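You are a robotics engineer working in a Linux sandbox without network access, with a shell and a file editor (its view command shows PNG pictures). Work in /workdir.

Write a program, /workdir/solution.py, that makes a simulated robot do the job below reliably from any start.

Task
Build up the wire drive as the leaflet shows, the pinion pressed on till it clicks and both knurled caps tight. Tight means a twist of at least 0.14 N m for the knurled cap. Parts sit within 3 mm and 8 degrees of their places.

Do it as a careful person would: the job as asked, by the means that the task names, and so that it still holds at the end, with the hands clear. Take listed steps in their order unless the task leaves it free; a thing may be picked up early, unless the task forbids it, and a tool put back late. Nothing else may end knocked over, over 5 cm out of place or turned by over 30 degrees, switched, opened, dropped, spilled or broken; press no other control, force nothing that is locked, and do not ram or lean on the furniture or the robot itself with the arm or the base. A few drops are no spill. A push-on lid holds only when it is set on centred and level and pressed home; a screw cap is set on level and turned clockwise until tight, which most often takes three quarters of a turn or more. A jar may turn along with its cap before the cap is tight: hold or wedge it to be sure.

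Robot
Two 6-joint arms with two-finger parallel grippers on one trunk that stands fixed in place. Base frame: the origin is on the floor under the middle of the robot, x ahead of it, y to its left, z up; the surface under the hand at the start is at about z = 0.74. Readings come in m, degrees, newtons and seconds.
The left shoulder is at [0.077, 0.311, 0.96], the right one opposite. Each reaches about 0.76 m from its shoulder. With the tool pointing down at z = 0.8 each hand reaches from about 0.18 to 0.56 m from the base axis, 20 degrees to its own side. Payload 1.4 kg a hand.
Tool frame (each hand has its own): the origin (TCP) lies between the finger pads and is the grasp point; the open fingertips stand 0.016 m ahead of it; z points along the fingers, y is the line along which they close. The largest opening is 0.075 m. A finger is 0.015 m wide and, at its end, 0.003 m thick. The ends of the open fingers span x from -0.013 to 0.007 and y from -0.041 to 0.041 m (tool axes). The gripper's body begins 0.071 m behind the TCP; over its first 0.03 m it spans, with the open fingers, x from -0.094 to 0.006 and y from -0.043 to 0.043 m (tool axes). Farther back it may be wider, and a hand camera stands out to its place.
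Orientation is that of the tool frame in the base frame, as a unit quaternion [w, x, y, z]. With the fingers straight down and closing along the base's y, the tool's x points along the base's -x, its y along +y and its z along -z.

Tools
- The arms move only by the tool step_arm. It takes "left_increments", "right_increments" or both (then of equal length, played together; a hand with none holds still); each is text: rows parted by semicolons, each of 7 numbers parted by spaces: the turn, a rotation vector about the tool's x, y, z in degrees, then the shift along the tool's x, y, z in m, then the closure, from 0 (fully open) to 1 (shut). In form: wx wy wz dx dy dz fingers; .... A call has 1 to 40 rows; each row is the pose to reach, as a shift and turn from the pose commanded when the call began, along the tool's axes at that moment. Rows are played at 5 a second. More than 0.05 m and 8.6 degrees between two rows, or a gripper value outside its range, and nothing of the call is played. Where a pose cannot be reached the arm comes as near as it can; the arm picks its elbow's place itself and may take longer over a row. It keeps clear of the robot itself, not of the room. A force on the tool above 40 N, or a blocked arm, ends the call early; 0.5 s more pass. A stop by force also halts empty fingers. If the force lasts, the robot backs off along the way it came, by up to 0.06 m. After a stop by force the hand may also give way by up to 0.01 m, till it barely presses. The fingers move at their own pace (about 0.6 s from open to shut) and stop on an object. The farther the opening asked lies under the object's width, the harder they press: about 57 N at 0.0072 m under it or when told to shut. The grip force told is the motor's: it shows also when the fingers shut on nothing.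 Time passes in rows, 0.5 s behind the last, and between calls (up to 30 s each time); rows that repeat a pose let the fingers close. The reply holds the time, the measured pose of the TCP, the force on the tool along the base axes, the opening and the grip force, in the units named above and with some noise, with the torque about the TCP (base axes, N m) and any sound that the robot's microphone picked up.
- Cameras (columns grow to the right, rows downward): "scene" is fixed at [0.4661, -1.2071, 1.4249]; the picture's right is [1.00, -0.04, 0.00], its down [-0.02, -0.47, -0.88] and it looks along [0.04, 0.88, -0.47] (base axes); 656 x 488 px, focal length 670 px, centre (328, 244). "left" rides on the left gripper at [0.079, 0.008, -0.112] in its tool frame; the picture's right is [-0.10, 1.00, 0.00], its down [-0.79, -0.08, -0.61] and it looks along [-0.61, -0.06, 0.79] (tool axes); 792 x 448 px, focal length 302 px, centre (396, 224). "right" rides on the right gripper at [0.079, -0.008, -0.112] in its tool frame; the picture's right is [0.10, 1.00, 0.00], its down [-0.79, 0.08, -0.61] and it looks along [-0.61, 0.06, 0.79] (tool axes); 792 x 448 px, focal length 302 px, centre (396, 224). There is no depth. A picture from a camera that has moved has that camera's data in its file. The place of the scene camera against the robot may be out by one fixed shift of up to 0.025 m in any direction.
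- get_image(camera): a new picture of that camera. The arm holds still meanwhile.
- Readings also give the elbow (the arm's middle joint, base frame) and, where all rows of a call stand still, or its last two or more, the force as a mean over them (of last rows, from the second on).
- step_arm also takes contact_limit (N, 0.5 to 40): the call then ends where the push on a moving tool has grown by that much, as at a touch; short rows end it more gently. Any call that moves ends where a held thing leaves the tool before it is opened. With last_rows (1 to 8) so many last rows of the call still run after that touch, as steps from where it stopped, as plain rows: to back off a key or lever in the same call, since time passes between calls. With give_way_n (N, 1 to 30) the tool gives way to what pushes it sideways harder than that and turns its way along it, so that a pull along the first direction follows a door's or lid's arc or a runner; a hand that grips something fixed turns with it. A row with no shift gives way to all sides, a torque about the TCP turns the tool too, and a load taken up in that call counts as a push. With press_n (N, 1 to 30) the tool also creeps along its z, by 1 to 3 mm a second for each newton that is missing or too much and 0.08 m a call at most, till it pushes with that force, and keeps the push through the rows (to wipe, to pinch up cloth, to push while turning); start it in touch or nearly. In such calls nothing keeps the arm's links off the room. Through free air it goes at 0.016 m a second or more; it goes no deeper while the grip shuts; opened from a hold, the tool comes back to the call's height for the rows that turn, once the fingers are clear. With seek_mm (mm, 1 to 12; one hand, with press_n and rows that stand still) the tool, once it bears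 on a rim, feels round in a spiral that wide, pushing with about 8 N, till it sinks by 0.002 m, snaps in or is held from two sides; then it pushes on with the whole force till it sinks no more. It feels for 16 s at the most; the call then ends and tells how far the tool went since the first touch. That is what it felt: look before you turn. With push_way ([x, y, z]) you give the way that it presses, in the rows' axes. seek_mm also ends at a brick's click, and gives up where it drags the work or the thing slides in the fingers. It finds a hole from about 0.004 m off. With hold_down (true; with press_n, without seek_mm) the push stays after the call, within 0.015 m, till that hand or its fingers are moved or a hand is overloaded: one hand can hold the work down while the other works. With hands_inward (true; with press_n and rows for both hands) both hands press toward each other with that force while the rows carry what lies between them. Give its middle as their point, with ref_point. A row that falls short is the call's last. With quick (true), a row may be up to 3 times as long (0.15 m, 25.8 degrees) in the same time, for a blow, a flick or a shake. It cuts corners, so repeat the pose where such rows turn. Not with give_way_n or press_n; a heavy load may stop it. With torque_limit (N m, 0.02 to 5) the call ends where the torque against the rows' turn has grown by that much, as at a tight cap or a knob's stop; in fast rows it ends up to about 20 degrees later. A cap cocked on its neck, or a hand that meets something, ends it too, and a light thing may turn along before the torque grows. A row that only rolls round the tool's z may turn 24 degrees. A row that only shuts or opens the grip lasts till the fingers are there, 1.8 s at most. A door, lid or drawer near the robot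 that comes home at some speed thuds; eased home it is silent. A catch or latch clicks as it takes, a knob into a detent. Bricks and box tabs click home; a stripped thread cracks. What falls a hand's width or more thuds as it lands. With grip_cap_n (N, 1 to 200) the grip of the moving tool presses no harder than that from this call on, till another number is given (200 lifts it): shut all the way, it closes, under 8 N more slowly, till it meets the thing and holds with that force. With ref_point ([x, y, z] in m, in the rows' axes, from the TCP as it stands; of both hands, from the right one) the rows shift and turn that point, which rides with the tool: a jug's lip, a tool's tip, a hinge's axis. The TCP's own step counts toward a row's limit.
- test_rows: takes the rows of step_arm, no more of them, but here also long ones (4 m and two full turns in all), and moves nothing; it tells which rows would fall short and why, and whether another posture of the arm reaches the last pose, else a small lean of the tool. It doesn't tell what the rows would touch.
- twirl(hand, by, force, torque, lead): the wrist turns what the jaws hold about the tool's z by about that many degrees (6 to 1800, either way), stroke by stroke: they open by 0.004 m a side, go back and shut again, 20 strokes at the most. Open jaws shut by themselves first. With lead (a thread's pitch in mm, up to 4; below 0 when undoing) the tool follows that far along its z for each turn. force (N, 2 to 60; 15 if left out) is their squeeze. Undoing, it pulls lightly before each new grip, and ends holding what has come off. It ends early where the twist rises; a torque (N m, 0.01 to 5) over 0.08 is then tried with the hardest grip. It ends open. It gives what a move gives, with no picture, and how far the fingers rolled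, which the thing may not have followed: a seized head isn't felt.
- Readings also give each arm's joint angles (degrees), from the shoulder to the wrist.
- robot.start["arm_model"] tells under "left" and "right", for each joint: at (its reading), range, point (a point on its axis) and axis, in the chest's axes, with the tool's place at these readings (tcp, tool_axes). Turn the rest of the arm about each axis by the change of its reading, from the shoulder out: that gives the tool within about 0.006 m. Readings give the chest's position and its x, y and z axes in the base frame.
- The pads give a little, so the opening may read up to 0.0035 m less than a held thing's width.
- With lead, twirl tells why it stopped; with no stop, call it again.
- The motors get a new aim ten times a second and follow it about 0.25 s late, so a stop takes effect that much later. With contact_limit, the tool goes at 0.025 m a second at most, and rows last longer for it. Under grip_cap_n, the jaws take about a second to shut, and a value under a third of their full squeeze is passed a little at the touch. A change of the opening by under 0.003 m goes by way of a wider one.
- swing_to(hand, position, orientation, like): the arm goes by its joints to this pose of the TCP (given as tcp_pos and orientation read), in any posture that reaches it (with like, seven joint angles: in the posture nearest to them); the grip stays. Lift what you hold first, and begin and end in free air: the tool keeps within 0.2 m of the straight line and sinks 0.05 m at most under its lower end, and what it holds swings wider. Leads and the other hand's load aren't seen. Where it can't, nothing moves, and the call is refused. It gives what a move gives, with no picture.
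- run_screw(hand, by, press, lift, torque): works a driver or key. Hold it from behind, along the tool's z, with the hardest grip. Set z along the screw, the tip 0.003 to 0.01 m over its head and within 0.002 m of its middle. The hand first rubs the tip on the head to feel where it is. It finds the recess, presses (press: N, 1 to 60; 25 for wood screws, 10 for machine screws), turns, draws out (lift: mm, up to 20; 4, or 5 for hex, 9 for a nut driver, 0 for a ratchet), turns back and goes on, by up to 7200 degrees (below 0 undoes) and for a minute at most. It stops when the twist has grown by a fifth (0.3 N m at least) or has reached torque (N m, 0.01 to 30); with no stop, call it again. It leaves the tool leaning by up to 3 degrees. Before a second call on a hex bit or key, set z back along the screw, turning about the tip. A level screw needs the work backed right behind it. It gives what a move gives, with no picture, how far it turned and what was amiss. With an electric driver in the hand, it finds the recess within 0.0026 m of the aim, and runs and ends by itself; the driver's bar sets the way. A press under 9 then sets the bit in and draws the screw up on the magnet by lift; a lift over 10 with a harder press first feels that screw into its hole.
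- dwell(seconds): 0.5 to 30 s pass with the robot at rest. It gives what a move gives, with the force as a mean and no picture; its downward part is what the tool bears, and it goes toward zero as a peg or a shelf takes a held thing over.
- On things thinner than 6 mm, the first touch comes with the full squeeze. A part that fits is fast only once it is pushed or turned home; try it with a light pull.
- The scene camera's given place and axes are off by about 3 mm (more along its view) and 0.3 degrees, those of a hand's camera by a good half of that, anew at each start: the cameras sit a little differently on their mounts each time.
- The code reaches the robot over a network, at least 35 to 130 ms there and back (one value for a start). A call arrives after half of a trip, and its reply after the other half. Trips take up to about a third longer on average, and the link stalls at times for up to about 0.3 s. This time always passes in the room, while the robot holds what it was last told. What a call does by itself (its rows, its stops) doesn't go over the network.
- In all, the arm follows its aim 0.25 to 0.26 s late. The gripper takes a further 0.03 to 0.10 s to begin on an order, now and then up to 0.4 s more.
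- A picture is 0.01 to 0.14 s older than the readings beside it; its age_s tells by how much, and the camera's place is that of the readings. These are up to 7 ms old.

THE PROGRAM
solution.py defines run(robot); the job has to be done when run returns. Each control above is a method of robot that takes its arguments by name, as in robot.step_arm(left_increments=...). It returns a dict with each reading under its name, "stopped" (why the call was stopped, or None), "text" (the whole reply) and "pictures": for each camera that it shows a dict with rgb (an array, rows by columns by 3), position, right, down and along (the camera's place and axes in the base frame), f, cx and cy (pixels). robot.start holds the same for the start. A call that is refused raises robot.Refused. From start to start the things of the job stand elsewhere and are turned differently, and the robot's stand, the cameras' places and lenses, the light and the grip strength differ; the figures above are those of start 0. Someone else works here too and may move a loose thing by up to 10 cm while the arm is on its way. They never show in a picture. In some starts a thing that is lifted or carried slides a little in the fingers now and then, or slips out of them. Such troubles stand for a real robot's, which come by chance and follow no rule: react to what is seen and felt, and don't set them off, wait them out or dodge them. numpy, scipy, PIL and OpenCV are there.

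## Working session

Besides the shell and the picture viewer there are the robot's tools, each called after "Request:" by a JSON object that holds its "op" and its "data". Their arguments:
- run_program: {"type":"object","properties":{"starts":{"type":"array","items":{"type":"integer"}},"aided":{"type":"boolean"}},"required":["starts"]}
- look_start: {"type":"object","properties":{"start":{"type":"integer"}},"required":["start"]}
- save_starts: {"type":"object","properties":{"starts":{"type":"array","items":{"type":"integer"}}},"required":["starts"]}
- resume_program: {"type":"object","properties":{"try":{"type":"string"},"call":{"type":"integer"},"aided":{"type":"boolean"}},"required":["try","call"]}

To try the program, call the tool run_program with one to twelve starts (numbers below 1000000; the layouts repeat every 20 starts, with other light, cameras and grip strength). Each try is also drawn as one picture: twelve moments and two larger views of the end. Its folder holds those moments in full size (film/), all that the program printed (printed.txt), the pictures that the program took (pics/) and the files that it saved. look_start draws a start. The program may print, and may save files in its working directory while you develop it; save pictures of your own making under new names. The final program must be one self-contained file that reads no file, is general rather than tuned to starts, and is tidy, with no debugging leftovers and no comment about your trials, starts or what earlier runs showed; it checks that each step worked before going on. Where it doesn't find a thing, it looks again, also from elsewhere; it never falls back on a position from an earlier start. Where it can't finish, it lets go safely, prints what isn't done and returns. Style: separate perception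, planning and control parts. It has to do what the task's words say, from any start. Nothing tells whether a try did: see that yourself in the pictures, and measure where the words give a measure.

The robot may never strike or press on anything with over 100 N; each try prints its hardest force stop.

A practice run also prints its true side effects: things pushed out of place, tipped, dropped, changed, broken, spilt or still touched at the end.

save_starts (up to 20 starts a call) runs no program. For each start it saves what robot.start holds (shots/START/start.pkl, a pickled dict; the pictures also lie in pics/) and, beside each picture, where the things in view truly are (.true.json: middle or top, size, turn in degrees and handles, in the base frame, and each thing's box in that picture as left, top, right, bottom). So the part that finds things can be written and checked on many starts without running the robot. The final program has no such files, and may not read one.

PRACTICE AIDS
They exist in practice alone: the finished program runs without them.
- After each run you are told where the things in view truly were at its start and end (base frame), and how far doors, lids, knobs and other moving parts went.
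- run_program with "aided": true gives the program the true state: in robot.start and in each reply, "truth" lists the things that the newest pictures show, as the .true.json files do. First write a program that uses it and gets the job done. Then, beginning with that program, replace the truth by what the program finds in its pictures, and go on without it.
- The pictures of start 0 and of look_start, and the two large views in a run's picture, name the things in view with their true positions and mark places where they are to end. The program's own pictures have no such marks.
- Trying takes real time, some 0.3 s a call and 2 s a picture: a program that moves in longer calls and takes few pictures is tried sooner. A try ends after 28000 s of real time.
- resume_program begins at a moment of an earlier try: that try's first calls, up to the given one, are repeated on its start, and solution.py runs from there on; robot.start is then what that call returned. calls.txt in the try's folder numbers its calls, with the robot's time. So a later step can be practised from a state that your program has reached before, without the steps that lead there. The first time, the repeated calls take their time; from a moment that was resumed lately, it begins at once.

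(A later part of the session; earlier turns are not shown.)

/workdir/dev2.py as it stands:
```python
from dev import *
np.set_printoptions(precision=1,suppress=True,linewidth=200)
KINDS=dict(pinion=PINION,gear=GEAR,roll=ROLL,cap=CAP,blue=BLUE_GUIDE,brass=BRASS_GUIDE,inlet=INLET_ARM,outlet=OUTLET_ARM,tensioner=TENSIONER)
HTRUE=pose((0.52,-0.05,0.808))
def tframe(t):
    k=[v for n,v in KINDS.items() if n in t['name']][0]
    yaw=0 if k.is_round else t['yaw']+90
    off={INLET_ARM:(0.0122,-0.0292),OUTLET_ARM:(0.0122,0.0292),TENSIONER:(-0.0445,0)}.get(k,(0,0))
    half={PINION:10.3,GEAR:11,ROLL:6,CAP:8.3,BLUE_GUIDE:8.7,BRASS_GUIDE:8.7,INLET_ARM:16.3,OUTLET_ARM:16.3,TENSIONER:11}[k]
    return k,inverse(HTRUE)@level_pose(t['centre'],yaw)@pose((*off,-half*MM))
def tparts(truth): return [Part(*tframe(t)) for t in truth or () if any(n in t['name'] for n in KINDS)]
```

```bash
cd /workdir && ls runs/019_start5/pics/ runs | tail -40; cat t13.py; echo; cat t14.py; cat t3.py
```

```text
008_start0
009_start10
009_start13
009_start15
009_start18
009_start19
009_start2
009_start4
009_start5
009_start6
009_start7
009_start9
010_start0
010_start6
011_start0
011_start6
012_start1
012_start11
012_start3
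012_start9
013_start1
013_start14
014_start0
014_start6
015_start0
015_start9
016_start0
017_start0
018_start0
018_start3
018_start8
019_start5

runs/019_start5/pics/:
000_left.json
000_left.png
000_right.json
000_right.png
000_scene.json
000_scene.png
from kv import *
L=pickle.load(open('layouts.pkl','rb'));start=pickle.load(open('runs/007_start0/start.pkl','rb'))
C=Calibration({s:Chain(start,s) for s in('left','right')});C.housing=HTRUE;P=Planner(C)
for n,kind in ((5,PINION),(19,PINION),(4,INLET_ARM),(13,OUTLET_ARM),(18,OUTLET_ARM)):
    S=Scene();S.loose=tparts(L[n]);p=S.loose_of(kind)[0]
    if kind is not PINION: S.loose=[q for q in S.loose if q.kind in(TENSIONER,OUTLET_ARM,kind)]
    T=Terrain(S.things(p));print(n,kind.name,mm(p.frame[:3,3]),yaw_of(p.frame))
    for hi,hold in enumerate(kind.holds):
      for side in('left','right'):
        opts=[(y,t,l) for y in (range(0,360,10) if kind.is_round else [a+b for a in hold.yaws for b in (-30,-20,-10,0,10,20,30)]) for t in (-50,-40,-30,-20,-10,0,10,20,25,30,35,40,45,50,55) for l in (-30,-20,-10,0,10,20,30)]
        R=[tool_rotation(*o) for o in opts];tools=np.array([p.frame@pose(hold.middle-r@PAD,r) for r in R])
        ang,room=P.postures(side,tools);ok=room>-12
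        if not ok.any(): continue
        cr=np.full(len(opts),np.inf);cr[ok]=P.crowding(tools[ok],hold.width+min(hold.play,LEAST_PLAY),T)
        good=[(abs(opts[i][2])+(0 if kind.is_round else min(abs(opts[i][0]-a) for a in hold.yaws)),-room[i],opts[i],cr[i]) for i in np.flatnonzero(np.isfinite(cr))]
        good.sort();o=[];last=None
        for g in good:
            if g[0]!=last: o.append('%s room %.0f cr %.0f'%(g[2],-g[1],g[3]));last=g[0]
        print('   h',hi,side,o[:5])

from kv import *
L=pickle.load(open('layouts.pkl','rb'));start=pickle.load(open('runs/007_start0/start.pkl','rb'))
C=Calibration({s:Chain(start,s) for s in('left','right')});C.housing=HTRUE;P=Planner(C)
for n,kind in ((5,PINION),(19,PINION)):
    S=Scene();S.loose=tparts(L[n]);p=S.loose_of(kind)[0];print([(q.kind.name[:8],mm(q.frame[:2,3])) for q in S.loose if q.frame[1,3]>0])
    hold=kind.holds[0]
    for side in('left',):
      for l in (-20,0,20):
        print('lean',l)
        for y in range(-110,1,10):
            row=[]
            for t in (20,25,30,35,40,45,50,55):
                r=tool_rotation(y,t,l);T=p.frame@pose(hold.middle-r@PAD,r);room=P.postures(side,[T])[1][0]
                g=lambda o:min(HOUSING.gap(apply(T,hand_cloud(o)))*1e3,99)
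                row.append('%4.0f/%3.0f/%3.0f'%(room,g(0.023),g(0)) if room>-10 else '      -     ')
            print(y,' '.join(row))
from dev2 import *
L=pickle.load(open('layouts.pkl','rb'));start=pickle.load(open('runs/007_start0/start.pkl','rb'))
C=Calibration({s:Chain(start,s) for s in('left','right')});C.housing=HTRUE;P=Planner(C)
def nm(m): return '%s h%d y%d t%d c%.0f'%(m.side[0],[h for k in GRIPS if m.grip in GRIPS[k] for h in k.holds].index(m.grip.hold),m.grip.yaw,m.grip.tilt,m.cost) if m else 'NONE'
for n in map(int,sys.argv[1:]):
    S=Scene();S.loose=tparts(L[n]);S.holders={p.kind:p.frame for p in S.loose if p.kind.rest};o=[];t=time.time()
    for kind,pos in STEPS:
        seat=pose(np.array(pos)*MM);opts=[]
        for p in S.loose:
            if p.kind is kind:
                T=Terrain(S.things(p));a,b=P.ends(kind,p.frame,p.rise,T),P.ends(kind,seat,kind.entry+HOVER,T);opts.append((P.direct(a,b),p,a,b,T))
        if not opts: continue
        m,p,a,b,T=min(opts,key=lambda x:x[0].cost if x[0] else 999)
        s=kind.name.split()[0][:3]+kind.name.split()[-1][:1]+':'+nm(m)
        if not m or m.cost>30:
            s+=' (%d/%d relay %s)'%(len(a),len(b),nm(P.relay(kind,a,b,T)))
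        o.append(s);S.loose.remove(p);p.frame=seat;S.fitted.append(p)
    print(n,'%.0fs'%(time.time()-t),' | '.join(o))
```

Request:
{"op": "run_program", "data": {"starts": [2,17], "aided": true}}

```text
start 2: the program ran to its end; ended at 1148 s after 651 calls; force stops 0; side effects: none; picture: runs/020_start2/film.png
truly, at the start (base frame, m): brass wire guide middle [0.49, -0.235, 0.766], turned -90.0 degrees; blue wire guide middle [0.49, -0.295, 0.766], turned -90.0 degrees; drive gear middle [0.466, 0.221, 0.751], turned -60.0 degrees; feed roll middle [0.55, 0.125, 0.746], turned -77.0 degrees; tensioner middle [0.495, -0.456, 0.751], turned 170.0 degrees; drive gear middle [0.475, 0.298, 0.751], turned -99.0 degrees; feed roll middle [0.61, 0.213, 0.746], turned -89.0 degrees; outlet pressure arm middle [0.705, -0.311, 0.756], turned -93.0 degrees; tensioner middle [0.602, -0.427, 0.751], turned 158.0 degrees; motor pinion middle [0.443, 0.12, 0.75], turned -124.0 degrees; knurled cap middle [0.536, 0.297, 0.748], turned -95.0 degrees; knurled cap middle [0.513, 0.357, 0.748], turned -72.0 degrees
truly, at the end (base frame, m): brass wire guide middle [0.539, -0.05, 0.817], turned -89.0 degrees; blue wire guide middle [0.539, 0.042, 0.817], turned -90.0 degrees; drive gear middle [0.52, -0.018, 0.819], turned -80.0 degrees; feed roll middle [0.52, -0.018, 0.823], turned -118.0 degrees; inlet pressure arm middle [0.56, -0.008, 0.824], turned -90.0 degrees; tensioner middle [0.555, 0.018, 0.834], turned -90.0 degrees; drive gear middle [0.52, -0.082, 0.819], turned -139.0 degrees; feed roll middle [0.52, -0.082, 0.823], turned -119.0 degrees; outlet pressure arm middle [0.561, -0.093, 0.824], turned -88.0 degrees; tensioner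 middle [0.554, -0.119, 0.834], turned -91.0 degrees; motor pinion middle [0.506, -0.05, 0.819], turned -144.0 degrees; knurled cap middle [0.52, -0.082, 0.839], turned -135.0 degrees; knurled cap middle [0.52, -0.018, 0.839], turned -112.0 degrees

start 17: the program ran to its end; ended at 897 s after 467 calls; force stops 0; side effects: none; picture: runs/020_start17/film.png
truly, at the start (base frame, m): brass wire guide middle [0.49, -0.235, 0.766], turned -90.0 degrees; blue wire guide middle [0.49, -0.295, 0.766], turned -90.0 degrees; drive gear middle [0.448, 0.133, 0.751], turned -96.0 degrees; inlet pressure arm middle [0.569, -0.274, 0.756], turned -117.0 degrees; tensioner middle [0.393, -0.37, 0.751], turned 158.0 degrees; drive gear middle [0.543, 0.169, 0.751], turned -71.0 degrees; feed roll middle [0.67, 0.225, 0.746], turned -87.0 degrees; outlet pressure arm middle [0.604, -0.379, 0.756], turned -82.0 degrees; tensioner middle [0.537, -0.44, 0.751], turned 169.0 degrees; motor pinion middle [0.383, 0.037, 0.75], turned -94.0 degrees; knurled cap middle [0.483, 0.206, 0.748], turned -95.0 degrees; knurled cap middle [0.529, 0.378, 0.748], turned -72.0 degrees
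truly, at the end (base frame, m): brass wire guide middle [0.539, -0.05, 0.817], turned -90.0 degrees; drive gear middle [0.52, -0.018, 0.819], turned -110.0 degrees; feed roll middle [0.519, -0.018, 0.823], turned -117.0 degrees; inlet pressure arm middle [0.559, -0.008, 0.824], turned -88.0 degrees; tensioner middle [0.555, -0.118, 0.834], turned -90.0 degrees; drive gear middle [0.52, -0.082, 0.819], turned -107.0 degrees; feed roll middle [0.519, -0.082, 0.823], turned -128.0 degrees; outlet pressure arm middle [0.56, -0.092, 0.824], turned -89.0 degrees; tensioner middle [0.555, 0.018, 0.834], turned -90.0 degrees; motor pinion middle [0.506, -0.05, 0.819], turned -122.0 degrees; knurled cap middle [0.52, -0.082, 0.839], turned -139.0 degrees; knurled cap middle [0.52, -0.018, 0.839], turned -112.0 degrees
```

```bash
cd /workdir; for r in 2 17; do echo == $r; grep -E "STEP|TROUBLE|STROKE|SLID|gone|END" runs/020_start$r/log.txt | cut -c1-220; done
```

```text
== 2
STEP pinion right hold 0 0 25 yaws 50 30 from [-77.3 174.  -68. ] to [-14.   0.   0.] cost 5 call 25 t=63 cpu=42
STEP drive gear left hold 0 0 30 yaws -10 -30 from [-54.8 271.2 -68. ] to [ 0. 32.  0.] cost 6 call 47 t=114 cpu=51
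STEP drive gear left hold 0 0 35 yaws 0 -40 from [-45.4 347.2 -68. ] to [  0. -32.   0.] cost 8 call 70 t=151 cpu=59
STEP feed roll left hold 0 0 30 yaws -20 -60 from [ 30.  175.9 -68. ] to [ 0. 32.  9.] cost 8 call 89 t=180 cpu=66
STEP feed roll left hold 0 0 35 yaws -10 -40 from [ 88.2 261.6 -68. ] to [  0. -32.   9.] cost 7 call 109 t=209 cpu=74
STEP blue wire guide right hold 0 0 35 yaws 1 0 from [ -29.5 -245.   -50.5] to [18.8 92.   0. ] cost 14 call 130 t=237 cpu=79
TROUBLE the part does not sit right call 151 t=272 cpu=87
STEP blue wire guide left hold 0 0 25 yaws 2 0 from [18.1 91.9  1.5] to [18.8 92.   0. ] cost 8 call 151 t=272 cpu=87
  held 0.72 0.87 62 [-0.1 -0.1 -0.1|-0.2 0.0 0.1] [-0.2 -0.2 -0.8|-0.2 7.2 -0.2] SLID TRUE [ 1.4 -0.4 -0.2] yaw 0 tilt 5
STEP brass wire guide right hold 1 0 25 yaws -2 0 from [ -31.3 -185.9  -50.5] to [18.8  0.   0. ] cost 12 call 193 t=325 cpu=98
  held 0.63 0.97 43 [0.3 -0.3 0.1|0.1 -0.1 0.1] [4.8 -0.2 -0.4|0.1 -6.5 -0.0] SLID TRUE [-1.9  0.6 -0. ] yaw 1 tilt 0
TROUBLE there is no free path call 202 t=344 cpu=102
  held 0.68 0.84 64 [-0.3 0.0 0.1|-0.1 0.1 -0.1] [-4.2 -0.2 1.6|0.1 8.0 -0.5] SLID TRUE [ 3.1  0.6 -1.2] yaw 1 tilt 6
STEP brass wire guide right hold 1 0 25 yaws 0 0 from [ -32.6 -185.4  -50.5] to [18.8  0.   0. ] cost 12 call 215 t=359 cpu=105
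  held 0.62 0.93 48 [-0.1 -0.1 -0.1|0.0 -0.1 -0.0] [4.1 0.0 -0.2|0.3 -7.0 -0.1] SLID TRUE [-3.   0.9  0.7] yaw 2 tilt 0
TROUBLE there is no free path call 223 t=372 cpu=110
  held 0.64 0.88 68 [-0.3 0.5 0.1|0.1 0.2 -0.1] [-4.8 -0.4 2.1|-0.7 8.4 -0.4] SLID TRUE [ 2.1  1.1 -0.6] yaw 2 tilt 6
  held 0.78 0.92 58 [-0.3 0.1 0.0|0.2 0.5 -0.0] [4.9 0.4 -1.3|0.3 -8.4 0.6] SLID TRUE [-4.   0.6  0.6] yaw 3 tilt 2
STEP brass wire guide right hold 1 0 25 yaws 2 0 from [ -26.6 -187.   -50.5] to [18.8  0.   0. ] cost 11 call 249 t=400 cpu=115
  held 0.57 0.96 39 [-0.1 -0.1 -0.4|0.1 -0.2 0.0] [4.4 0.4 -0.6|0.9 -7.3 -0.1] SLID TRUE [-3.7  0.5  0.7] yaw 3 tilt 0
TROUBLE there is no free path call 257 t=412 cpu=120
  held 0.62 0.87 66 [-0.2 0.5 0.1|0.1 0.0 -0.1] [-5.1 -0.6 2.2|-1.0 8.8 -0.7] SLID TRUE [ 2.   1.  -1.2] yaw 4 tilt 7
TROUBLE the part does not go onto its seat call 309 t=470 cpu=133
STEP brass wire guide right hold 1 0 25 yaws 4 0 from [ -30.7 -184.4  -50.5] to [18.8  0.   0. ] cost 11 call 348 t=513 cpu=140
STEP knurled cap left hold 0 0 30 yaws 10 -30 from [ -8.3 407.8 -68. ] to [ 0.  32.  22.6] cost 6 call 367 t=538 cpu=149
STROKE right 120 call 388 t=571 cpu=157
STEP knurled cap left hold 0 0 35 yaws 0 -40 from [ 15.6 347.1 -68. ] to [  0.  -32.   22.6] cost 7 call 449 t=730 cpu=161
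STROKE right 150 call 469 t=762 cpu=167
STEP inlet pressure arm right hold 0 0 40 yaws -19 0 from [  40.8 -250.6  -68. ] to [52. 13.  0.] cost 20 call 528 t=954 cpu=169
STEP outlet pressure arm right hold 0 0 44 yaws -4 0 from [ 198. -236.  -68.] to [ 52. -13.   0.] cost 27 call 550 t=988 cpu=178
STEP tensioner right hold 0 0 35 yaws -100 0 from [ -18.6 -364.1  -68. ] to [-10.  68.  15.] cost 13 call 578 t=1026 cpu=188
TROUBLE the part does not sit right call 599 t=1058 cpu=193
STEP tensioner left hold 0 0 35 yaws 0 0 from [-11.2  68.   17.4] to [-10.  68.  15.] cost 9 call 599 t=1058 cpu=198
STEP tensioner right hold 1 60 30 yaws -111 0 from [  98.1 -337.5  -68. ] to [-10. -68.  15.] cost 18 call 620 t=1096 cpu=205
END call 651 t=1148 cpu=213
== 17
STEP pinion right hold 0 0 0 yaws 50 -80 from [-137.3   89.1  -68. ] to [-14.   0.   0.] cost 3 call 25 t=65 cpu=39
TROUBLE the part slipped out of the fingers call 35 t=98 cpu=44
STEP pinion right hold 0 0 14 yaws 40 30 from [-129.4   80.4  -68. ] to [-14.   0.   0.] cost 3 call 39 t=105 cpu=47
STEP drive gear right hold 0 0 25 yaws 50 30 from [-72.  184.1 -68. ] to [ 0. 32.  0.] cost 5 call 66 t=144 cpu=57
STEP drive gear left hold 0 0 35 yaws -10 -40 from [ 23.1 220.2 -68. ] to [  0. -32.   0.] cost 7 call 85 t=174 cpu=65
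STEP feed roll left hold 0 0 25 yaws -20 -60 from [ 85.3 167.2 -68. ] to [ 0. 32.  9.] cost 6 call 108 t=210 cpu=72
STEP feed roll left hold 0 0 35 yaws -10 -40 from [148.3 273.9 -68. ] to [  0. -32.   9.] cost 7 call 138 t=248 cpu=79
STEP blue wire guide right hold 0 0 35 yaws 3 0 from [ -29.5 -244.5  -50.5] to [18.8 92.   0. ] cost 9 call 158 t=276 cpu=85
STEP brass wire guide right hold 1 0 25 yaws 0 0 from [ -27.2 -182.7  -50.5] to [18.8  0.   0. ] cost 11 call 186 t=320 cpu=94
  held 0.80 0.91 62 [0.5 -0.2 0.3|0.1 -0.1 0.0] [1.1 0.0 -0.7|0.0 5.8 0.2] SLID TRUE [ 1.4  0.2 -0.4] yaw 0 tilt 0
TROUBLE the part does not sit right call 206 t=348 cpu=101
STEP brass wire guide right hold 2 90 30 yaws -1 0 from [20.4 -0.2  0.5] to [18.8  0.   0. ] cost 17 call 206 t=348 cpu=101
STEP knurled cap left hold 0 0 25 yaws 10 -30 from [  7.3 428.  -68. ] to [ 0.  32.  22.6] cost 5 call 227 t=376 cpu=109
STROKE right 132 call 247 t=409 cpu=116
STEP knurled cap left hold 0 0 35 yaws -10 -40 from [-37.4 256.8 -68. ] to [  0.  -32.   22.6] cost 7 call 300 t=566 cpu=119
STROKE right 162 call 321 t=598 cpu=124
STEP inlet pressure arm right hold 2 45 30 yaws -27 0 from [  46.7 -255.5  -68. ] to [52. 13.  0.] cost 16 call 370 t=752 cpu=127
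  held 0.68 0.80 206 [0.4 0.6 -0.2|1.3 0.8 -1.8] [0.6 0.6 -0.7|0.5 1.3 -4.2] SLID TRUE [-0.3 -0.8  1.7] yaw -32 tilt 1
STEP outlet pressure arm right hold 0 0 25 yaws 8 0 from [  92.3 -297.7  -68. ] to [ 52. -13.   0.] cost 13 call 393 t=788 cpu=136
STEP tensioner right hold 0 0 35 yaws -102 0 from [  26.6 -345.   -68. ] to [-10.  68.  15.] cost 12 call 417 t=823 cpu=144
STEP tensioner right hold 0 0 20 yaws -112 0 from [-112.1 -279.2  -68. ] to [-10. -68.  15.] cost 11 call 444 t=861 cpu=150
END call 467 t=896 cpu=154
```

View /workdir/runs/020_start2/film.png

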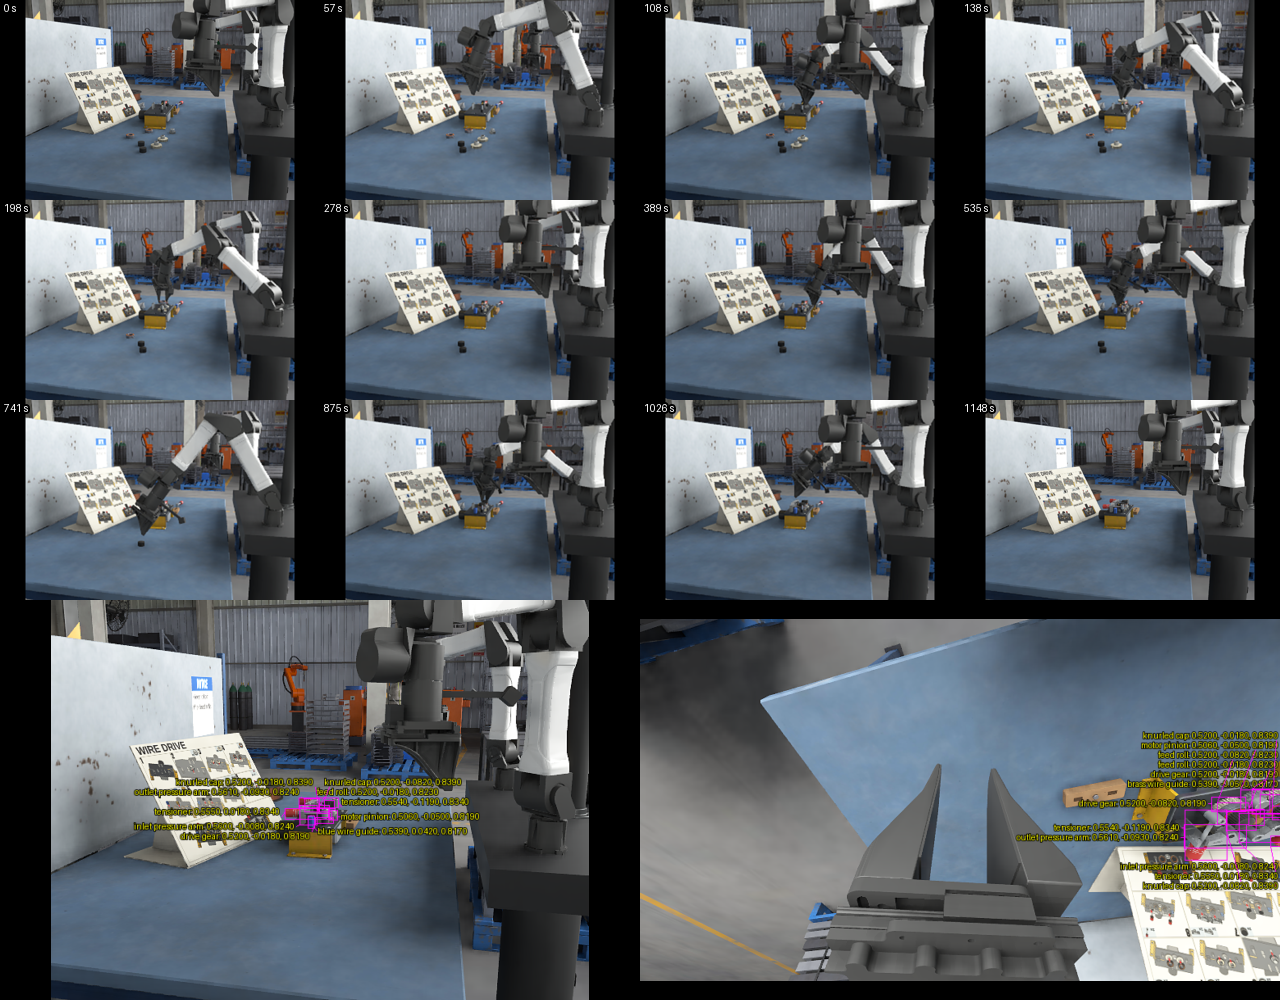

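View /workdir/runs/019_start5/pics/000_scene.png

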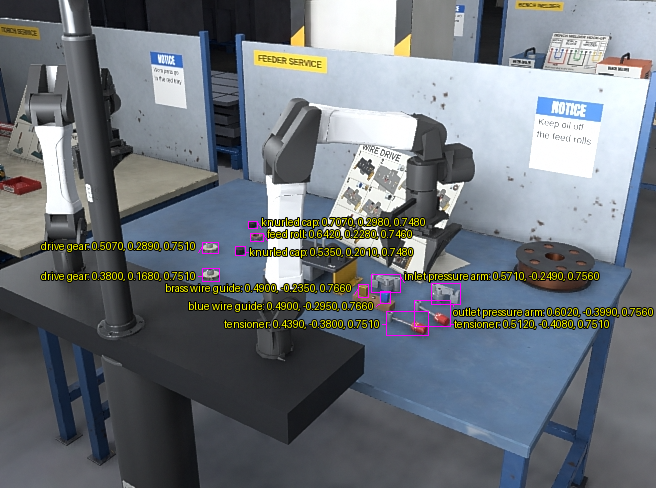

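```bash
cd /workdir && awk '/STEP blue wire guide right/,/TROUBLE there is no free/' runs/020_start2/log.txt | cut -c1-230 | head -120
```

```text
STEP blue wire guide right hold 0 0 35 yaws 1 0 from [ -29.5 -245.   -50.5] to [18.8 92.   0. ] cost 14 call 130 t=237 cpu=79
    l rows 25  miss [ 0.   0.1 -1.3] F [0.3 1.4 0.7] T [-1. -3. -4.] gap 47.3 
    r rows 14  miss [-0.7 -0.5 -0. ] F [-0.4 -0.5  1.1] T [0. 3. 0.] gap 35.7 
  housing 0.75 284 [1.3 1.5 -1.3|-0.4 -0.1 -0.1]
  pic 48 call 133 t=247 cpu=80
  locate 0.78 71 [0.2 -0.1 0.3|-0.1 0.0 -3.3] TRUE [-0.2  0.4 -0.5] yaw 0 tilt 0
    r rows 3  miss [-1.1 -0.   0.1] F [-1.6  0.3  0.3] T [1. 2. 2.] gap 35.7 
  housing 0.76 272 [0.9 1.6 -1.4|-0.5 -0.1 -0.0]
  pic 49 call 135 t=251 cpu=83
  locate 0.84 57 [1.4 0.1 0.1|-0.1 0.1 1.1] TRUE [-1.7  0.3 -0.3] yaw 0 tilt 0
    r rows 7 {'contact_limit': 15} miss [-0.1  0.7 -0.5] F [-2.8 -1.   0.8] T [1. 0. 2.] gap 35.7 
  at grip [0.7 0.7 -0.9|0.0 -0.1 -0.1]
    r rows 1 {'grip_cap_n': 200} miss [ 0.6  0.3 -0. ] F [ 0.  -0.1 -0.4] T [-1.  1.  1.] gap 19.0 
  housing 0.69 269 [1.0 1.7 -1.2|-0.4 -0.1 -0.1]
  pic 50 call 138 t=255 cpu=84
  held 0.77 0.83 35 [-0.2 -0.0 -0.4|0.1 -0.0 -0.1] [-1.3 -0.1 -0.2|0.4 3.7 -0.6]  TRUE [-0.6  1.2  0.5] yaw 0 tilt 0
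    r rows 5 {'contact_limit': 25} miss [ 0.5  0.2 -1.4] F [-0.4  0.4 -1.5] T [-2. -5. -2.] gap 19.0 
    r rows 19  miss [-1.9 -0.5  1.1] F [-1.8 -2.   0.3] T [ 0.  1. -6.] gap 19.0 
  housing 0.74 406 [-0.4 -0.7 -0.5|0.1 0.2 -0.3]
  pic 51 call 141 t=262 cpu=85
  held 0.77 0.81 65 [-0.5 -0.2 -0.1|-0.1 0.3 -0.0] [-1.9 -0.2 0.7|0.4 1.1 -0.7]  TRUE [-1.7 -0.2  0.6] yaw 0 tilt 0
    r rows 4  miss [-1.4  0.5  1.7] F [-0.9 -1.4  0.2] T [-2.  4.  0.] gap 19.0 
  housing 0.75 394 [-0.4 -0.2 -0.4|0.2 0.2 -0.3]
  pic 52 call 143 t=264 cpu=86
  held 0.76 0.78 65 [-0.3 0.0 0.2|-0.0 0.2 -0.1] [-0.4 0.0 0.3|0.3 3.7 -0.9]  TRUE [-0.9 -0.5  0.6] yaw 0 tilt 1
  aligned [-1.9 0.5 13.7|-0.1 0.4 0.1]
    r rows 1  miss [-0.8  1.1  2.8] F [-0.1  0.7  0.2] T [-2.  1. -2.] gap 19.0 
  aligned [0.3 0.6 12.1|0.0 -0.0 0.1]
    r rows 6 {'contact_limit': 14} miss [-0.3  0.4  0.9] F [-1.4 -1.5  0. ] T [-1. -6.  0.] gap 19.0 
  housing 0.78 338 [-0.5 -0.2 -0.7|0.1 0.2 -0.2]
  pic 53 call 146 t=267 cpu=86
  held 0.78 0.83 39 [-0.1 0.1 0.2|-0.0 0.1 -0.1] [-2.1 -0.1 0.7|-0.1 3.7 -0.3]  TRUE [-0.4  0.1  0.3] yaw 0 tilt 1
  entered [0.6 -0.1 1.0|0.1 -0.1 -0.1]
    r rows 1 {'contact_limit': 15} miss [ 0.2 -0.1  2.3] F [ 0.3 -0.6  0.3] T [2. 1. 0.] gap 19.0 
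  down [0.2 -0.1 0.3|0.1 -0.2 -0.1]
    r rows 1  miss [-0.1  0.8  0.7] F [2.6 2.3 0.8] T [-1.  3. -1.] gap 19.0 
    r rows 1  miss [-0.3  0.6 -0. ] F [0.3 0.7 0.7] T [-5.  0. -5.] gap 36.0 
    r rows 6  miss [ 0.8  0.8 -4.4] F [-0.3 -0.6 -1.7] T [-1.  2.  0.] gap 36.0 
  housing 0.71 445 [-1.7 2.0 0.6|0.2 0.1 -0.0]
  pic 54 call 151 t=272 cpu=87
  inspect 0.71 0.88 61 [-0.4 -0.2 -0.3|0.1 -0.1 -0.8] [-0.7 -0.1 1.5|1.1 -5.2 1.7] TRUE [0.2 0.  0.3] yaw 0 tilt 0
TROUBLE the part does not sit right call 151 t=272 cpu=87
STEP blue wire guide left hold 0 0 25 yaws 2 0 from [18.1 91.9  1.5] to [18.8 92.   0. ] cost 8 call 151 t=272 cpu=87
    r rows 24  miss [ 0.6 -1.5 -0.9] F [ 0.9 -1.3  0.8] T [-4.  4. -2.] gap 36.0 
    l rows 21  miss [-0.9 -0.6  0.9] F [-2.   2.  -0.7] T [-1.  2.  0.] gap 35.4 
  housing 0.79 549 [-1.1 -0.2 -0.4|0.1 -0.2 -0.0]
  pic 55 call 154 t=283 cpu=88
  locate 0.94 65 [-1.0 0.0 0.4|-0.2 0.2 -1.1] TRUE [ 1.8  0.  -1.5] yaw 0 tilt 0
    l rows 3  miss [0.6 0.4 1.6] F [-0.9 -0.9  1.2] T [2. 4. 5.] gap 35.4 
  housing 0.79 526 [0.4 1.8 -0.6|0.1 -0.0 0.1]
  pic 56 call 156 t=286 cpu=89
  locate 0.89 68 [1.0 1.8 -0.2|-0.1 0.0 -0.1] TRUE [ 0.8 -1.7 -1. ] yaw 0 tilt 0
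    l rows 7 {'contact_limit': 15} miss [-0.4  0.3  2.6] F [-1.  -1.1  0.3] T [3. 0. 4.] gap 35.4 
  at grip [-0.9 -0.2 1.4|-0.0 -0.2 0.6]
    l rows 1 {'grip_cap_n': 200} miss [-0.5 -0.1  1.6] F [0.6 0.3 1.9] T [4. 1. 0.] gap 18.9 
  housing 0.81 433 [-0.0 0.9 -0.1|0.1 0.0 0.1]
  pic 57 call 159 t=289 cpu=90
  held 0.82 0.95 47 [0.1 -0.2 -0.6|-0.1 -0.2 0.0] [-1.5 -0.2 -1.0|-0.3 9.2 0.4]  TRUE [ 0.4 -0.3 -0.8] yaw 0 tilt 0
    l rows 5 {'contact_limit': 25} miss [ 0.7  0.5 -2.5] F [ 2.3 -0.5 -0.4] T [ 2. -4. -1.] gap 18.9 
    l rows 5  miss [0.1 0.5 1. ] F [-1.6  1.4 -0.9] T [ 3. -5.  1.] gap 18.9 
  housing 0.79 538 [1.1 1.1 -0.2|-0.0 -0.1 0.2]
  pic 58 call 162 t=294 cpu=91
  held 0.72 0.87 62 [-0.1 -0.1 -0.1|-0.2 0.0 0.1] [-0.2 -0.2 -0.8|-0.2 7.2 -0.2] SLID TRUE [ 1.4 -0.4 -0.2] yaw 0 tilt 5
    l rows 5  miss [-1.2 -0.4 -1. ] F [ 2.2 -1.1 -0.9] T [6. 1. 2.] gap 18.9 
  housing 0.79 482 [-1.0 -0.9 0.3|0.0 -0.1 -0.1]
  pic 59 call 164 t=296 cpu=92
  held 0.83 0.85 58 [-0.0 0.1 0.0|0.0 0.2 -0.0] [0.5 0.0 -0.4|0.1 1.5 -0.2]  TRUE [-0.3  0.4  0.2] yaw 0 tilt 2
  aligned [0.5 1.6 10.1|-0.2 0.5 0.3]
    l rows 1  miss [-1.4  0.6 -1.7] F [ 1.5 -1.9 -0.4] T [ 2.  2. -1.] gap 18.9 
  aligned [-0.9 0.8 9.6|-0.1 0.7 0.1]
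    l rows 1  miss [-1.3  0.9 -1.6] F [-0.7  0.2 -0.6] T [2. 1. 3.] gap 18.9 
  aligned [-0.5 0.4 9.8|-0.1 0.6 0.1]
    l rows 5 {'contact_limit': 14} miss [-1.  -0.4  3.2] F [-2.6  1.3  3. ] T [-1. -1.  4.] gap 18.9 
  housing 0.81 452 [-1.3 -1.1 -1.1|0.1 -0.0 -0.1]
  pic 60 call 168 t=300 cpu=93
  held 0.80 0.83 50 [0.0 -0.0 0.1|0.0 0.2 -0.0] [1.2 -0.1 -0.7|-0.2 1.8 0.0]  TRUE [-0.3 -0.3  0.1] yaw 0 tilt 2
  entered [0.5 -0.7 7.2|-0.2 0.2 0.1]
    l rows 4  miss [ 0.2  0.2 -3.2] F [ 0.   0.  -1.1] T [-5. -3.  2.] gap 18.9 
    l rows 4  miss [-1.   0.3 -1.4] F [ 3.  -1.5  0.8] T [3. 3. 0.] gap 18.9 
  housing 0.82 471 [-1.1 -1.2 0.2|0.1 -0.1 -0.1]
  pic 61 call 171 t=303 cpu=93
  held 0.82 0.82 58 [-0.1 -0.0 -0.1|0.0 0.2 -0.0] [-0.0 -0.0 -0.4|0.2 1.6 -0.6]  TRUE [ 0.3 -0.5 -0.2] yaw 0 tilt 2
  aligned [-1.1 0.5 8.5|0.1 0.5 0.1]
    l rows 1  miss [-0.6 -0.8 -1.1] F [ 3.4 -2.1 -1.1] T [-4.  5.  0.] gap 18.9 
  aligned [-0.1 -1.0 11.1|-0.1 0.3 -0.2]
    l rows 1  miss [-0.9 -0.4 -1.5] F [-0.1  0.2 -1. ] T [-3.  1.  2.] gap 18.9 
  aligned [-0.6 0.2 9.5|0.0 0.5 -0.0]
    l rows 5 {'contact_limit': 14} miss [-0.  -0.8  3.4] F [-3.8  1.1  4.5] T [-2.  7.  0.] gap 18.9 
  housing 0.82 451 [-0.4 0.1 -1.3|0.2 0.1 -0.0]
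  pic 62 call 175 t=307 cpu=94
  held 0.80 0.83 50 [-0.1 0.0 -0.1|0.1 0.2 -0.1] [1.8 -0.1 -0.9|-0.1 1.1 -0.1]  TRUE [ 0.6 -0.2 -0.3] yaw 0 tilt 3
  entered [0.6 -1.8 7.6|-0.3 0.0 -0.1]
    l rows 4  miss [ 0.7 -0.6 -1.9] F [-0.5  0.4 -1.4] T [-1.  1.  4.] gap 18.9 
    l rows 4  miss [-0.9 -0.  -0.5] F [ 0.9 -1.  -0.3] T [2. 4. 0.] gap 18.9 
  housing 0.81 472 [-0.5 -0.5 0.2|0.0 -0.1 -0.0]
  pic 63 call 178 t=310 cpu=95
  held 0.82 0.83 58 [0.1 -0.0 -0.0|0.0 0.0 -0.1] [0.5 -0.0 -0.3|0.1 0.6 -0.2]  TRUE [ 0.2 -0.5 -0.2] yaw 0 tilt 2
  aligned [-0.7 0.5 9.5|0.1 0.2 -0.1]
    l rows 1  miss [-0.4  0.1 -1. ] F [-0.3  1.4 -0.4] T [ 0.  1. -1.] gap 18.9 
  aligned [0.2 0.0 10.5|-0.1 0.1 -0.2]
    l rows 5 {'contact_limit': 14} miss [-0.   0.2  2.7] F [0.1 0.  0.9] T [-2.  1.  1.] gap 18.9 
  housing 0.81 445 [-0.5 -0.2 -0.7|0.1 -0.0 -0.0]
  pic 64 call 181 t=313 cpu=95
  held 0.79 0.82 48 [-0.0 0.0 -0.1|-0.0 0.1 -0.1] [1.8 -0.1 -0.8|-0.2 0.8 0.1]  TRUE [ 0.1  0.1 -0.4] yaw 0 tilt 3
  entered [-0.9 -0.1 5.7|-0.1 -0.0 -0.1]
    l rows 3  miss [ 0.4 -0.5 -2.2] F [-1.3  0.7 -2. ] T [ 0.  0. -3.] gap 18.9 
    l rows 4  miss [ 0.3 -0.4  2. ] F [ 0.9 -0.7  1.4] T [0. 2. 0.] gap 18.9 
  housing 0.78 482 [0.3 0.8 -0.3|0.1 -0.0 0.1]
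  pic 65 call 184 t=317 cpu=96
  held 0.85 0.86 58 [0.2 0.0 0.0|0.1 -0.1 -0.0] [0.8 -0.0 -0.3|0.1 0.4 -0.0]  TRUE [-0.4  0.3  0.3] yaw 0 tilt 3
  aligned [0.3 -1.3 13.0|0.0 -0.2 -0.2]
    l rows 1  miss [-0.4 -0.4  0.6] F [-0.4  0.1  1.3] T [ 2.  4. -2.] gap 18.9 
  aligned [-0.9 -0.2 10.2|0.1 0.1 -0.2]
    l rows 1  miss [-0.7  0.1  0.7] F [-1.5  1.1  0.5] T [0. 3. 0.] gap 18.9 
  aligned [-0.4 0.4 10.6|0.0 0.0 -0.1]
    l rows 5 {'contact_limit': 14} miss [-1.7  0.5  1.9] F [-1.6  0.1  0.9] T [3. 7. 3.] gap 18.9 
  housing 0.81 419 [0.9 1.3 -0.6|0.1 -0.0 0.2]
  pic 66 call 188 t=320 cpu=97
  held 0.79 0.83 44 [-0.0 0.0 -0.1|0.1 0.1 -0.1] [1.9 -0.0 -0.8|-0.1 0.2 0.1]  TRUE [0.3 0.1 0.2] yaw 0 tilt 3
  entered [-0.1 -0.1 3.1|0.3 0.3 -0.2]
```

```bash
cd /workdir && export OMP_NUM_THREADS=1 OPENBLAS_NUM_THREADS=1; awk '/STEP brass wire guide right/,/TROUBLE there is no free/' runs/020_start2/log.txt | cut -c1-200 | head -32; python kv.py 020_start2 54 57 58 69 70 71 -s6 -o
```

```text
STEP brass wire guide right hold 1 0 25 yaws -2 0 from [ -31.3 -185.9  -50.5] to [18.8  0.   0. ] cost 12 call 193 t=325 cpu=98
    l rows 21  miss [ 1.8 -0.6 -3.6] F [1.3 1.1 0.2] T [3. 3. 1.] gap 36.0 
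    r rows 15  miss [-0.6 -0.4  1.6] F [0.5 0.2 0.4] T [ 5. -1.  5.] gap 38.3 
  housing 0.78 320 [-0.8 1.1 -1.1|-0.3 -0.1 0.1]
  pic 68 call 196 t=335 cpu=99
  locate 0.81 68 [0.4 1.1 0.0|0.0 0.1 2.0] TRUE [ 0.9 -0.2 -0.2] yaw 0 tilt 0
    r rows 3  miss [-0.1 -0.9  1.1] F [-0.7 -0.2  1.1] T [ 0.  1. -3.] gap 38.3 
  housing 0.73 252 [-0.2 1.0 -1.0|-0.2 -0.1 0.1]
  pic 69 call 198 t=339 cpu=101
  locate 0.75 59 [-0.9 -0.1 0.1|0.1 -0.1 0.5] TRUE [ 1.8 -0.1 -0.3] yaw 0 tilt 0
    r rows 7 {'contact_limit': 15} miss [-1.  -0.   0.2] F [-3.2 -0.5  0.8] T [-3.  3.  1.] gap 38.3 
  at grip [-0.8 0.5 -0.9|-0.2 0.3 -0.4]
    r rows 1 {'grip_cap_n': 200} miss [-0.8 -0.4 -0.2] F [ 0.7 -0.7  0. ] T [-3.  3. -1.] gap 21.2 
  housing 0.86 201 [0.8 0.9 -0.5|-0.1 0.0 0.1]
  pic 70 call 201 t=342 cpu=102
  held 0.63 0.97 43 [0.3 -0.3 0.1|0.1 -0.1 0.1] [4.8 -0.2 -0.4|0.1 -6.5 -0.0] SLID TRUE [-1.9  0.6 -0. ] yaw 1 tilt 0
    r rows 4 {'contact_limit': 25} miss [-1.2 -0.1 -3.2] F [ 0.1 -0.3 -1.9] T [ 0. -4. -1.] gap 21.2 
TROUBLE there is no free path call 202 t=344 cpu=102
STEP brass wire guide right hold 1 0 25 yaws 0 0 from [ -32.6 -185.4  -50.5] to [18.8  0.   0. ] cost 12 call 215 t=359 cpu=105
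    r rows 5  miss [-0.4  0.5 -2. ] F [ 0.2 -0.2 -0.7] T [ 0. -1.  5.] gap 38.3 
  housing 0.78 308 [1.0 -1.4 0.3|-0.2 -0.3 -0.2]
  pic 74 call 217 t=361 cpu=105
  locate 0.81 68 [2.3 -0.8 0.4|-0.0 0.1 0.7] TRUE [-0.7  2.2 -0.6] yaw 1 tilt 0
    r rows 3  miss [-1.7  0.5  0.4] F [-3.2 -0.7  0.6] T [-1.  1. -5.] gap 38.3 
  housing 0.75 257 [1.0 -0.8 -0.8|-0.1 -0.1 -0.1]
  pic 75 call 219 t=366 cpu=110
  locate 0.80 52 [0.3 0.2 -0.5|-0.1 0.1 1.0] TRUE [-1.   2.1  0.3] yaw 1 tilt 0
    r rows 7 {'contact_limit': 15} miss [-1.4  0.6  0.6] F [-2.7  0.1  0.4] T [ 0.  5. -2.] gap 38.3 
  at grip [-0.2 0.1 0.2|-0.1 0.2 -0.3]
    r rows 1 {'grip_cap_n': 200} miss [-0.5  0.6  0.5] F [-1.6  0.2  0.8] T [-1.  3. -3.] gap 21.2 
  housing 0.77 225 [1.7 -0.2 -0.7|-0.1 0.1 -0.2]
  pic 76 call 222 t=370 cpu=110
```

View /workdir/v/a.png

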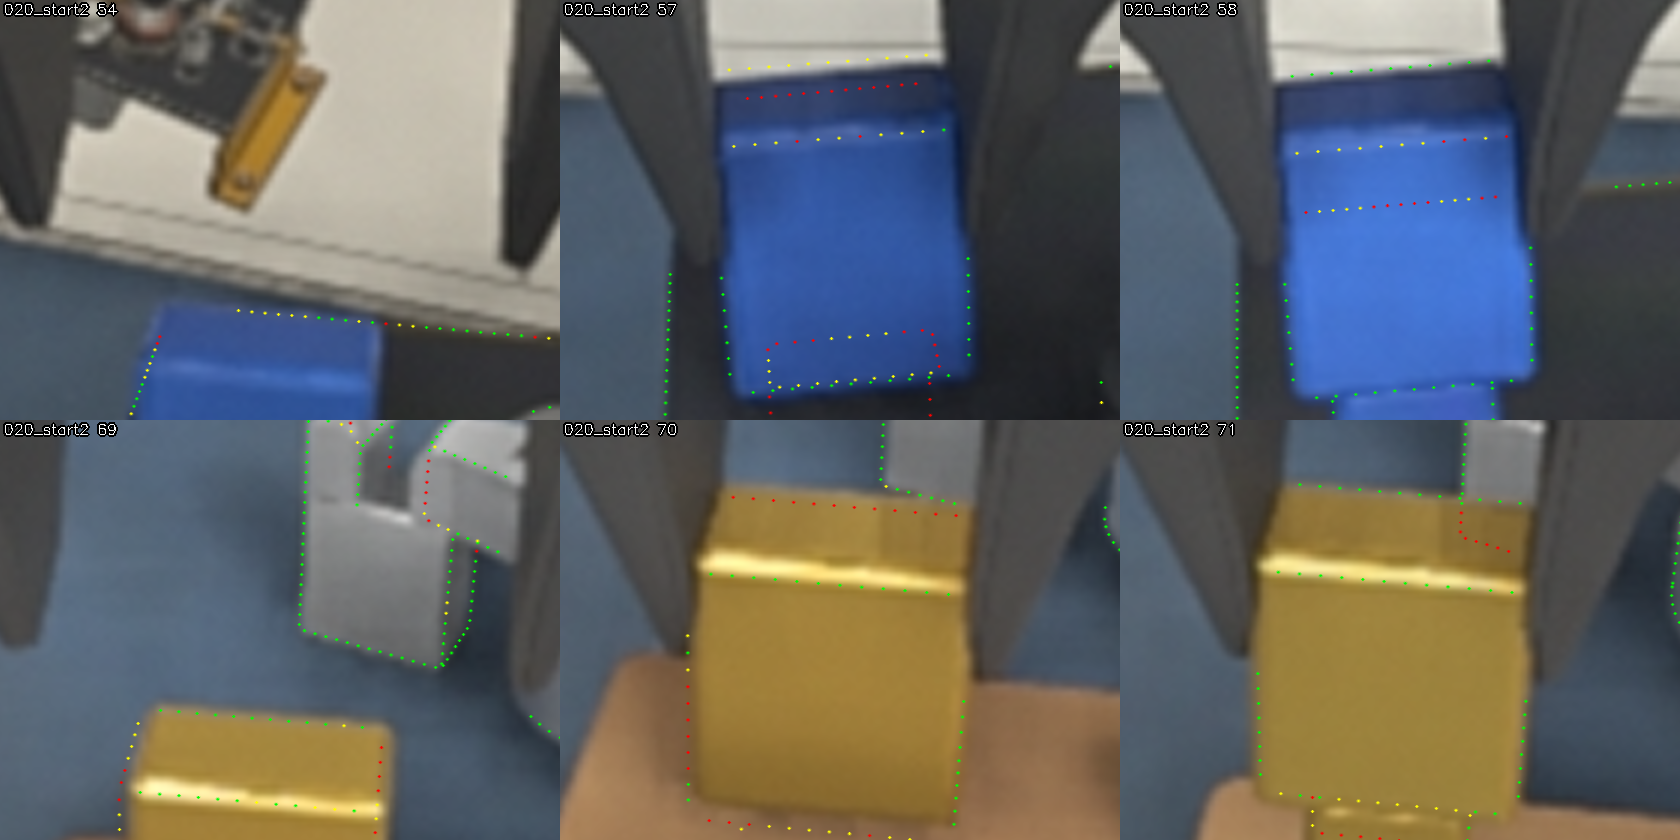

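```bash
cd /workdir && for f in runs/01[678]_*/log.txt runs/020*/log.txt; do awk -v f=$f '/^STEP/{s=$2" "$3" "$4" "$5" "$6" "$7" "$8} /SLID/{print substr(f,6,12), s, $0}' $f; done | cut -c1-220; cat dev2.py | head -60
```

```text
016_start0/l    held 0.34 0.76 53 [-0.4 0.1 -0.5|0.0 -0.1 -0.0] [1.3 -0.0 2.3|-0.4 -0.0 0.4] SLID TRUE [-0.4  0.   0.1] yaw 144 tilt 0
018_start0/l inlet pressure arm right hold 2 42   held 0.69 0.79 202 [0.2 0.8 -0.3|1.0 1.0 -1.6] [0.6 1.0 -0.9|0.3 1.0 -4.1] SLID TRUE [ 0.3 -1.9  2.6] yaw -15 tilt 1
018_start0/l tensioner left hold 0 0 30 yaws   held 0.44 0.71 76 [-0.2 0.1 0.3|0.1 0.3 0.1] [-1.5 1.1 1.6|-1.6 3.5 0.7] SLID TRUE [ 1.4  0.5 -1.7] yaw -59 tilt 5
018_start3/l inlet pressure arm right hold 2 42   held 0.40 0.76 214 [-0.1 0.5 0.9|-0.2 -0.0 0.2] [0.1 1.5 0.1|-0.1 1.2 -6.4] SLID TRUE [ 1.1 -1.6  3.5] yaw 6 tilt 1
018_start3/l tensioner right hold 0 0 20 yaws   held 0.43 0.81 85 [-0.1 -0.0 -0.3|-0.4 0.3 0.2] [-1.2 -3.5 -0.6|-1.4 1.0 0.3] SLID TRUE [1.9 1.3 1.9] yaw -105 tilt 0
018_start8/l feed roll left hold 0 0 35   held 0.39 0.68 185 [-0.3 0.1 -0.3|0.4 0.4 -0.0] [-0.0 -0.0 -1.6|-0.2 -0.1 0.1] SLID TRUE [ 0.7 -0.3 -0.6] yaw -28 tilt 1
018_start8/l brass wire guide right hold 2 90   held 0.59 0.87 28 [0.0 -0.0 -0.3|-0.0 -0.1 0.2] [0.2 0.8 -0.8|2.3 -1.5 2.1] SLID TRUE [ 0.4 -2.6 -0.2] yaw 2 tilt 1
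018_start8/l brass wire guide right hold 2 90   held 0.70 0.87 39 [0.0 -0.0 0.1|-0.1 0.1 -0.0] [0.0 -2.5 1.2|-4.3 1.1 -1.8] SLID TRUE [ 0.2  1.4 -0.8] yaw -2 tilt 3
018_start8/l brass wire guide right hold 2 90   held 0.58 0.83 25 [-0.1 -0.0 -0.1|0.0 0.1 0.2] [-0.2 3.4 -1.3|3.7 0.6 0.9] SLID TRUE [ 1.1 -2.9  0.6] yaw 0 tilt 2
018_start8/l brass wire guide right hold 2 90   held 0.71 0.86 44 [-0.5 -0.0 0.2|-0.0 0.1 -0.1] [-0.3 -4.9 2.3|-5.5 0.5 -0.2] SLID TRUE [ 0.1  3.  -0.7] yaw -1 tilt 2
018_start8/l brass wire guide right hold 2 90   held 0.66 0.80 50 [0.7 0.0 -0.3|0.1 -0.4 0.2] [0.3 5.1 -1.9|5.3 -0.7 0.8] SLID TRUE [ 0.1 -1.9  0.9] yaw 1 tilt 6
018_start8/l brass wire guide right hold 2 90   held 0.54 0.85 30 [0.1 -0.2 -0.5|-0.0 -0.1 0.2] [0.2 0.0 -1.0|0.9 -1.3 1.9] SLID TRUE [ 0.3 -1.8  1.3] yaw 2 tilt 1
020_start17/ brass wire guide right hold 1 0   held 0.80 0.91 62 [0.5 -0.2 0.3|0.1 -0.1 0.0] [1.1 0.0 -0.7|0.0 5.8 0.2] SLID TRUE [ 1.4  0.2 -0.4] yaw 0 tilt 0
020_start17/ inlet pressure arm right hold 2 45   held 0.68 0.80 206 [0.4 0.6 -0.2|1.3 0.8 -1.8] [0.6 0.6 -0.7|0.5 1.3 -4.2] SLID TRUE [-0.3 -0.8  1.7] yaw -32 tilt 1
020_start2/l blue wire guide left hold 0 0   held 0.72 0.87 62 [-0.1 -0.1 -0.1|-0.2 0.0 0.1] [-0.2 -0.2 -0.8|-0.2 7.2 -0.2] SLID TRUE [ 1.4 -0.4 -0.2] yaw 0 tilt 5
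020_start2/l brass wire guide right hold 1 0   held 0.63 0.97 43 [0.3 -0.3 0.1|0.1 -0.1 0.1] [4.8 -0.2 -0.4|0.1 -6.5 -0.0] SLID TRUE [-1.9  0.6 -0. ] yaw 1 tilt 0
020_start2/l brass wire guide right hold 1 0   held 0.68 0.84 64 [-0.3 0.0 0.1|-0.1 0.1 -0.1] [-4.2 -0.2 1.6|0.1 8.0 -0.5] SLID TRUE [ 3.1  0.6 -1.2] yaw 1 tilt 6
020_start2/l brass wire guide right hold 1 0   held 0.62 0.93 48 [-0.1 -0.1 -0.1|0.0 -0.1 -0.0] [4.1 0.0 -0.2|0.3 -7.0 -0.1] SLID TRUE [-3.   0.9  0.7] yaw 2 tilt 0
020_start2/l brass wire guide right hold 1 0   held 0.64 0.88 68 [-0.3 0.5 0.1|0.1 0.2 -0.1] [-4.8 -0.4 2.1|-0.7 8.4 -0.4] SLID TRUE [ 2.1  1.1 -0.6] yaw 2 tilt 6
020_start2/l brass wire guide right hold 1 0   held 0.78 0.92 58 [-0.3 0.1 0.0|0.2 0.5 -0.0] [4.9 0.4 -1.3|0.3 -8.4 0.6] SLID TRUE [-4.   0.6  0.6] yaw 3 tilt 2
020_start2/l brass wire guide right hold 1 0   held 0.57 0.96 39 [-0.1 -0.1 -0.4|0.1 -0.2 0.0] [4.4 0.4 -0.6|0.9 -7.3 -0.1] SLID TRUE [-3.7  0.5  0.7] yaw 3 tilt 0
020_start2/l brass wire guide right hold 1 0   held 0.62 0.87 66 [-0.2 0.5 0.1|0.1 0.0 -0.1] [-5.1 -0.6 2.2|-1.0 8.8 -0.7] SLID TRUE [ 2.   1.  -1.2] yaw 4 tilt 7
from dev import *
np.set_printoptions(precision=1,suppress=True,linewidth=200)
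KINDS=dict(pinion=PINION,gear=GEAR,roll=ROLL,cap=CAP,blue=BLUE_GUIDE,brass=BRASS_GUIDE,inlet=INLET_ARM,outlet=OUTLET_ARM,tensioner=TENSIONER)
HTRUE=pose((0.52,-0.05,0.808))
def tframe(t):
    k=[v for n,v in KINDS.items() if n in t['name']][0]
    yaw=0 if k.is_round else t['yaw']+90
    off={INLET_ARM:(0.0122,-0.0292),OUTLET_ARM:(0.0122,0.0292),TENSIONER:(-0.0445,0)}.get(k,(0,0))
    half={PINION:10.3,GEAR:11,ROLL:6,CAP:8.3,BLUE_GUIDE:8.7,BRASS_GUIDE:8.7,INLET_ARM:16.3,OUTLET_ARM:16.3,TENSIONER:11}[k]
    return k,inverse(HTRUE)@level_pose(t['centre'],yaw)@pose((*off,-half*MM))
def tparts(truth): return [Part(*tframe(t)) for t in truth or () if any(n in t['name'] for n in KINDS)]
```

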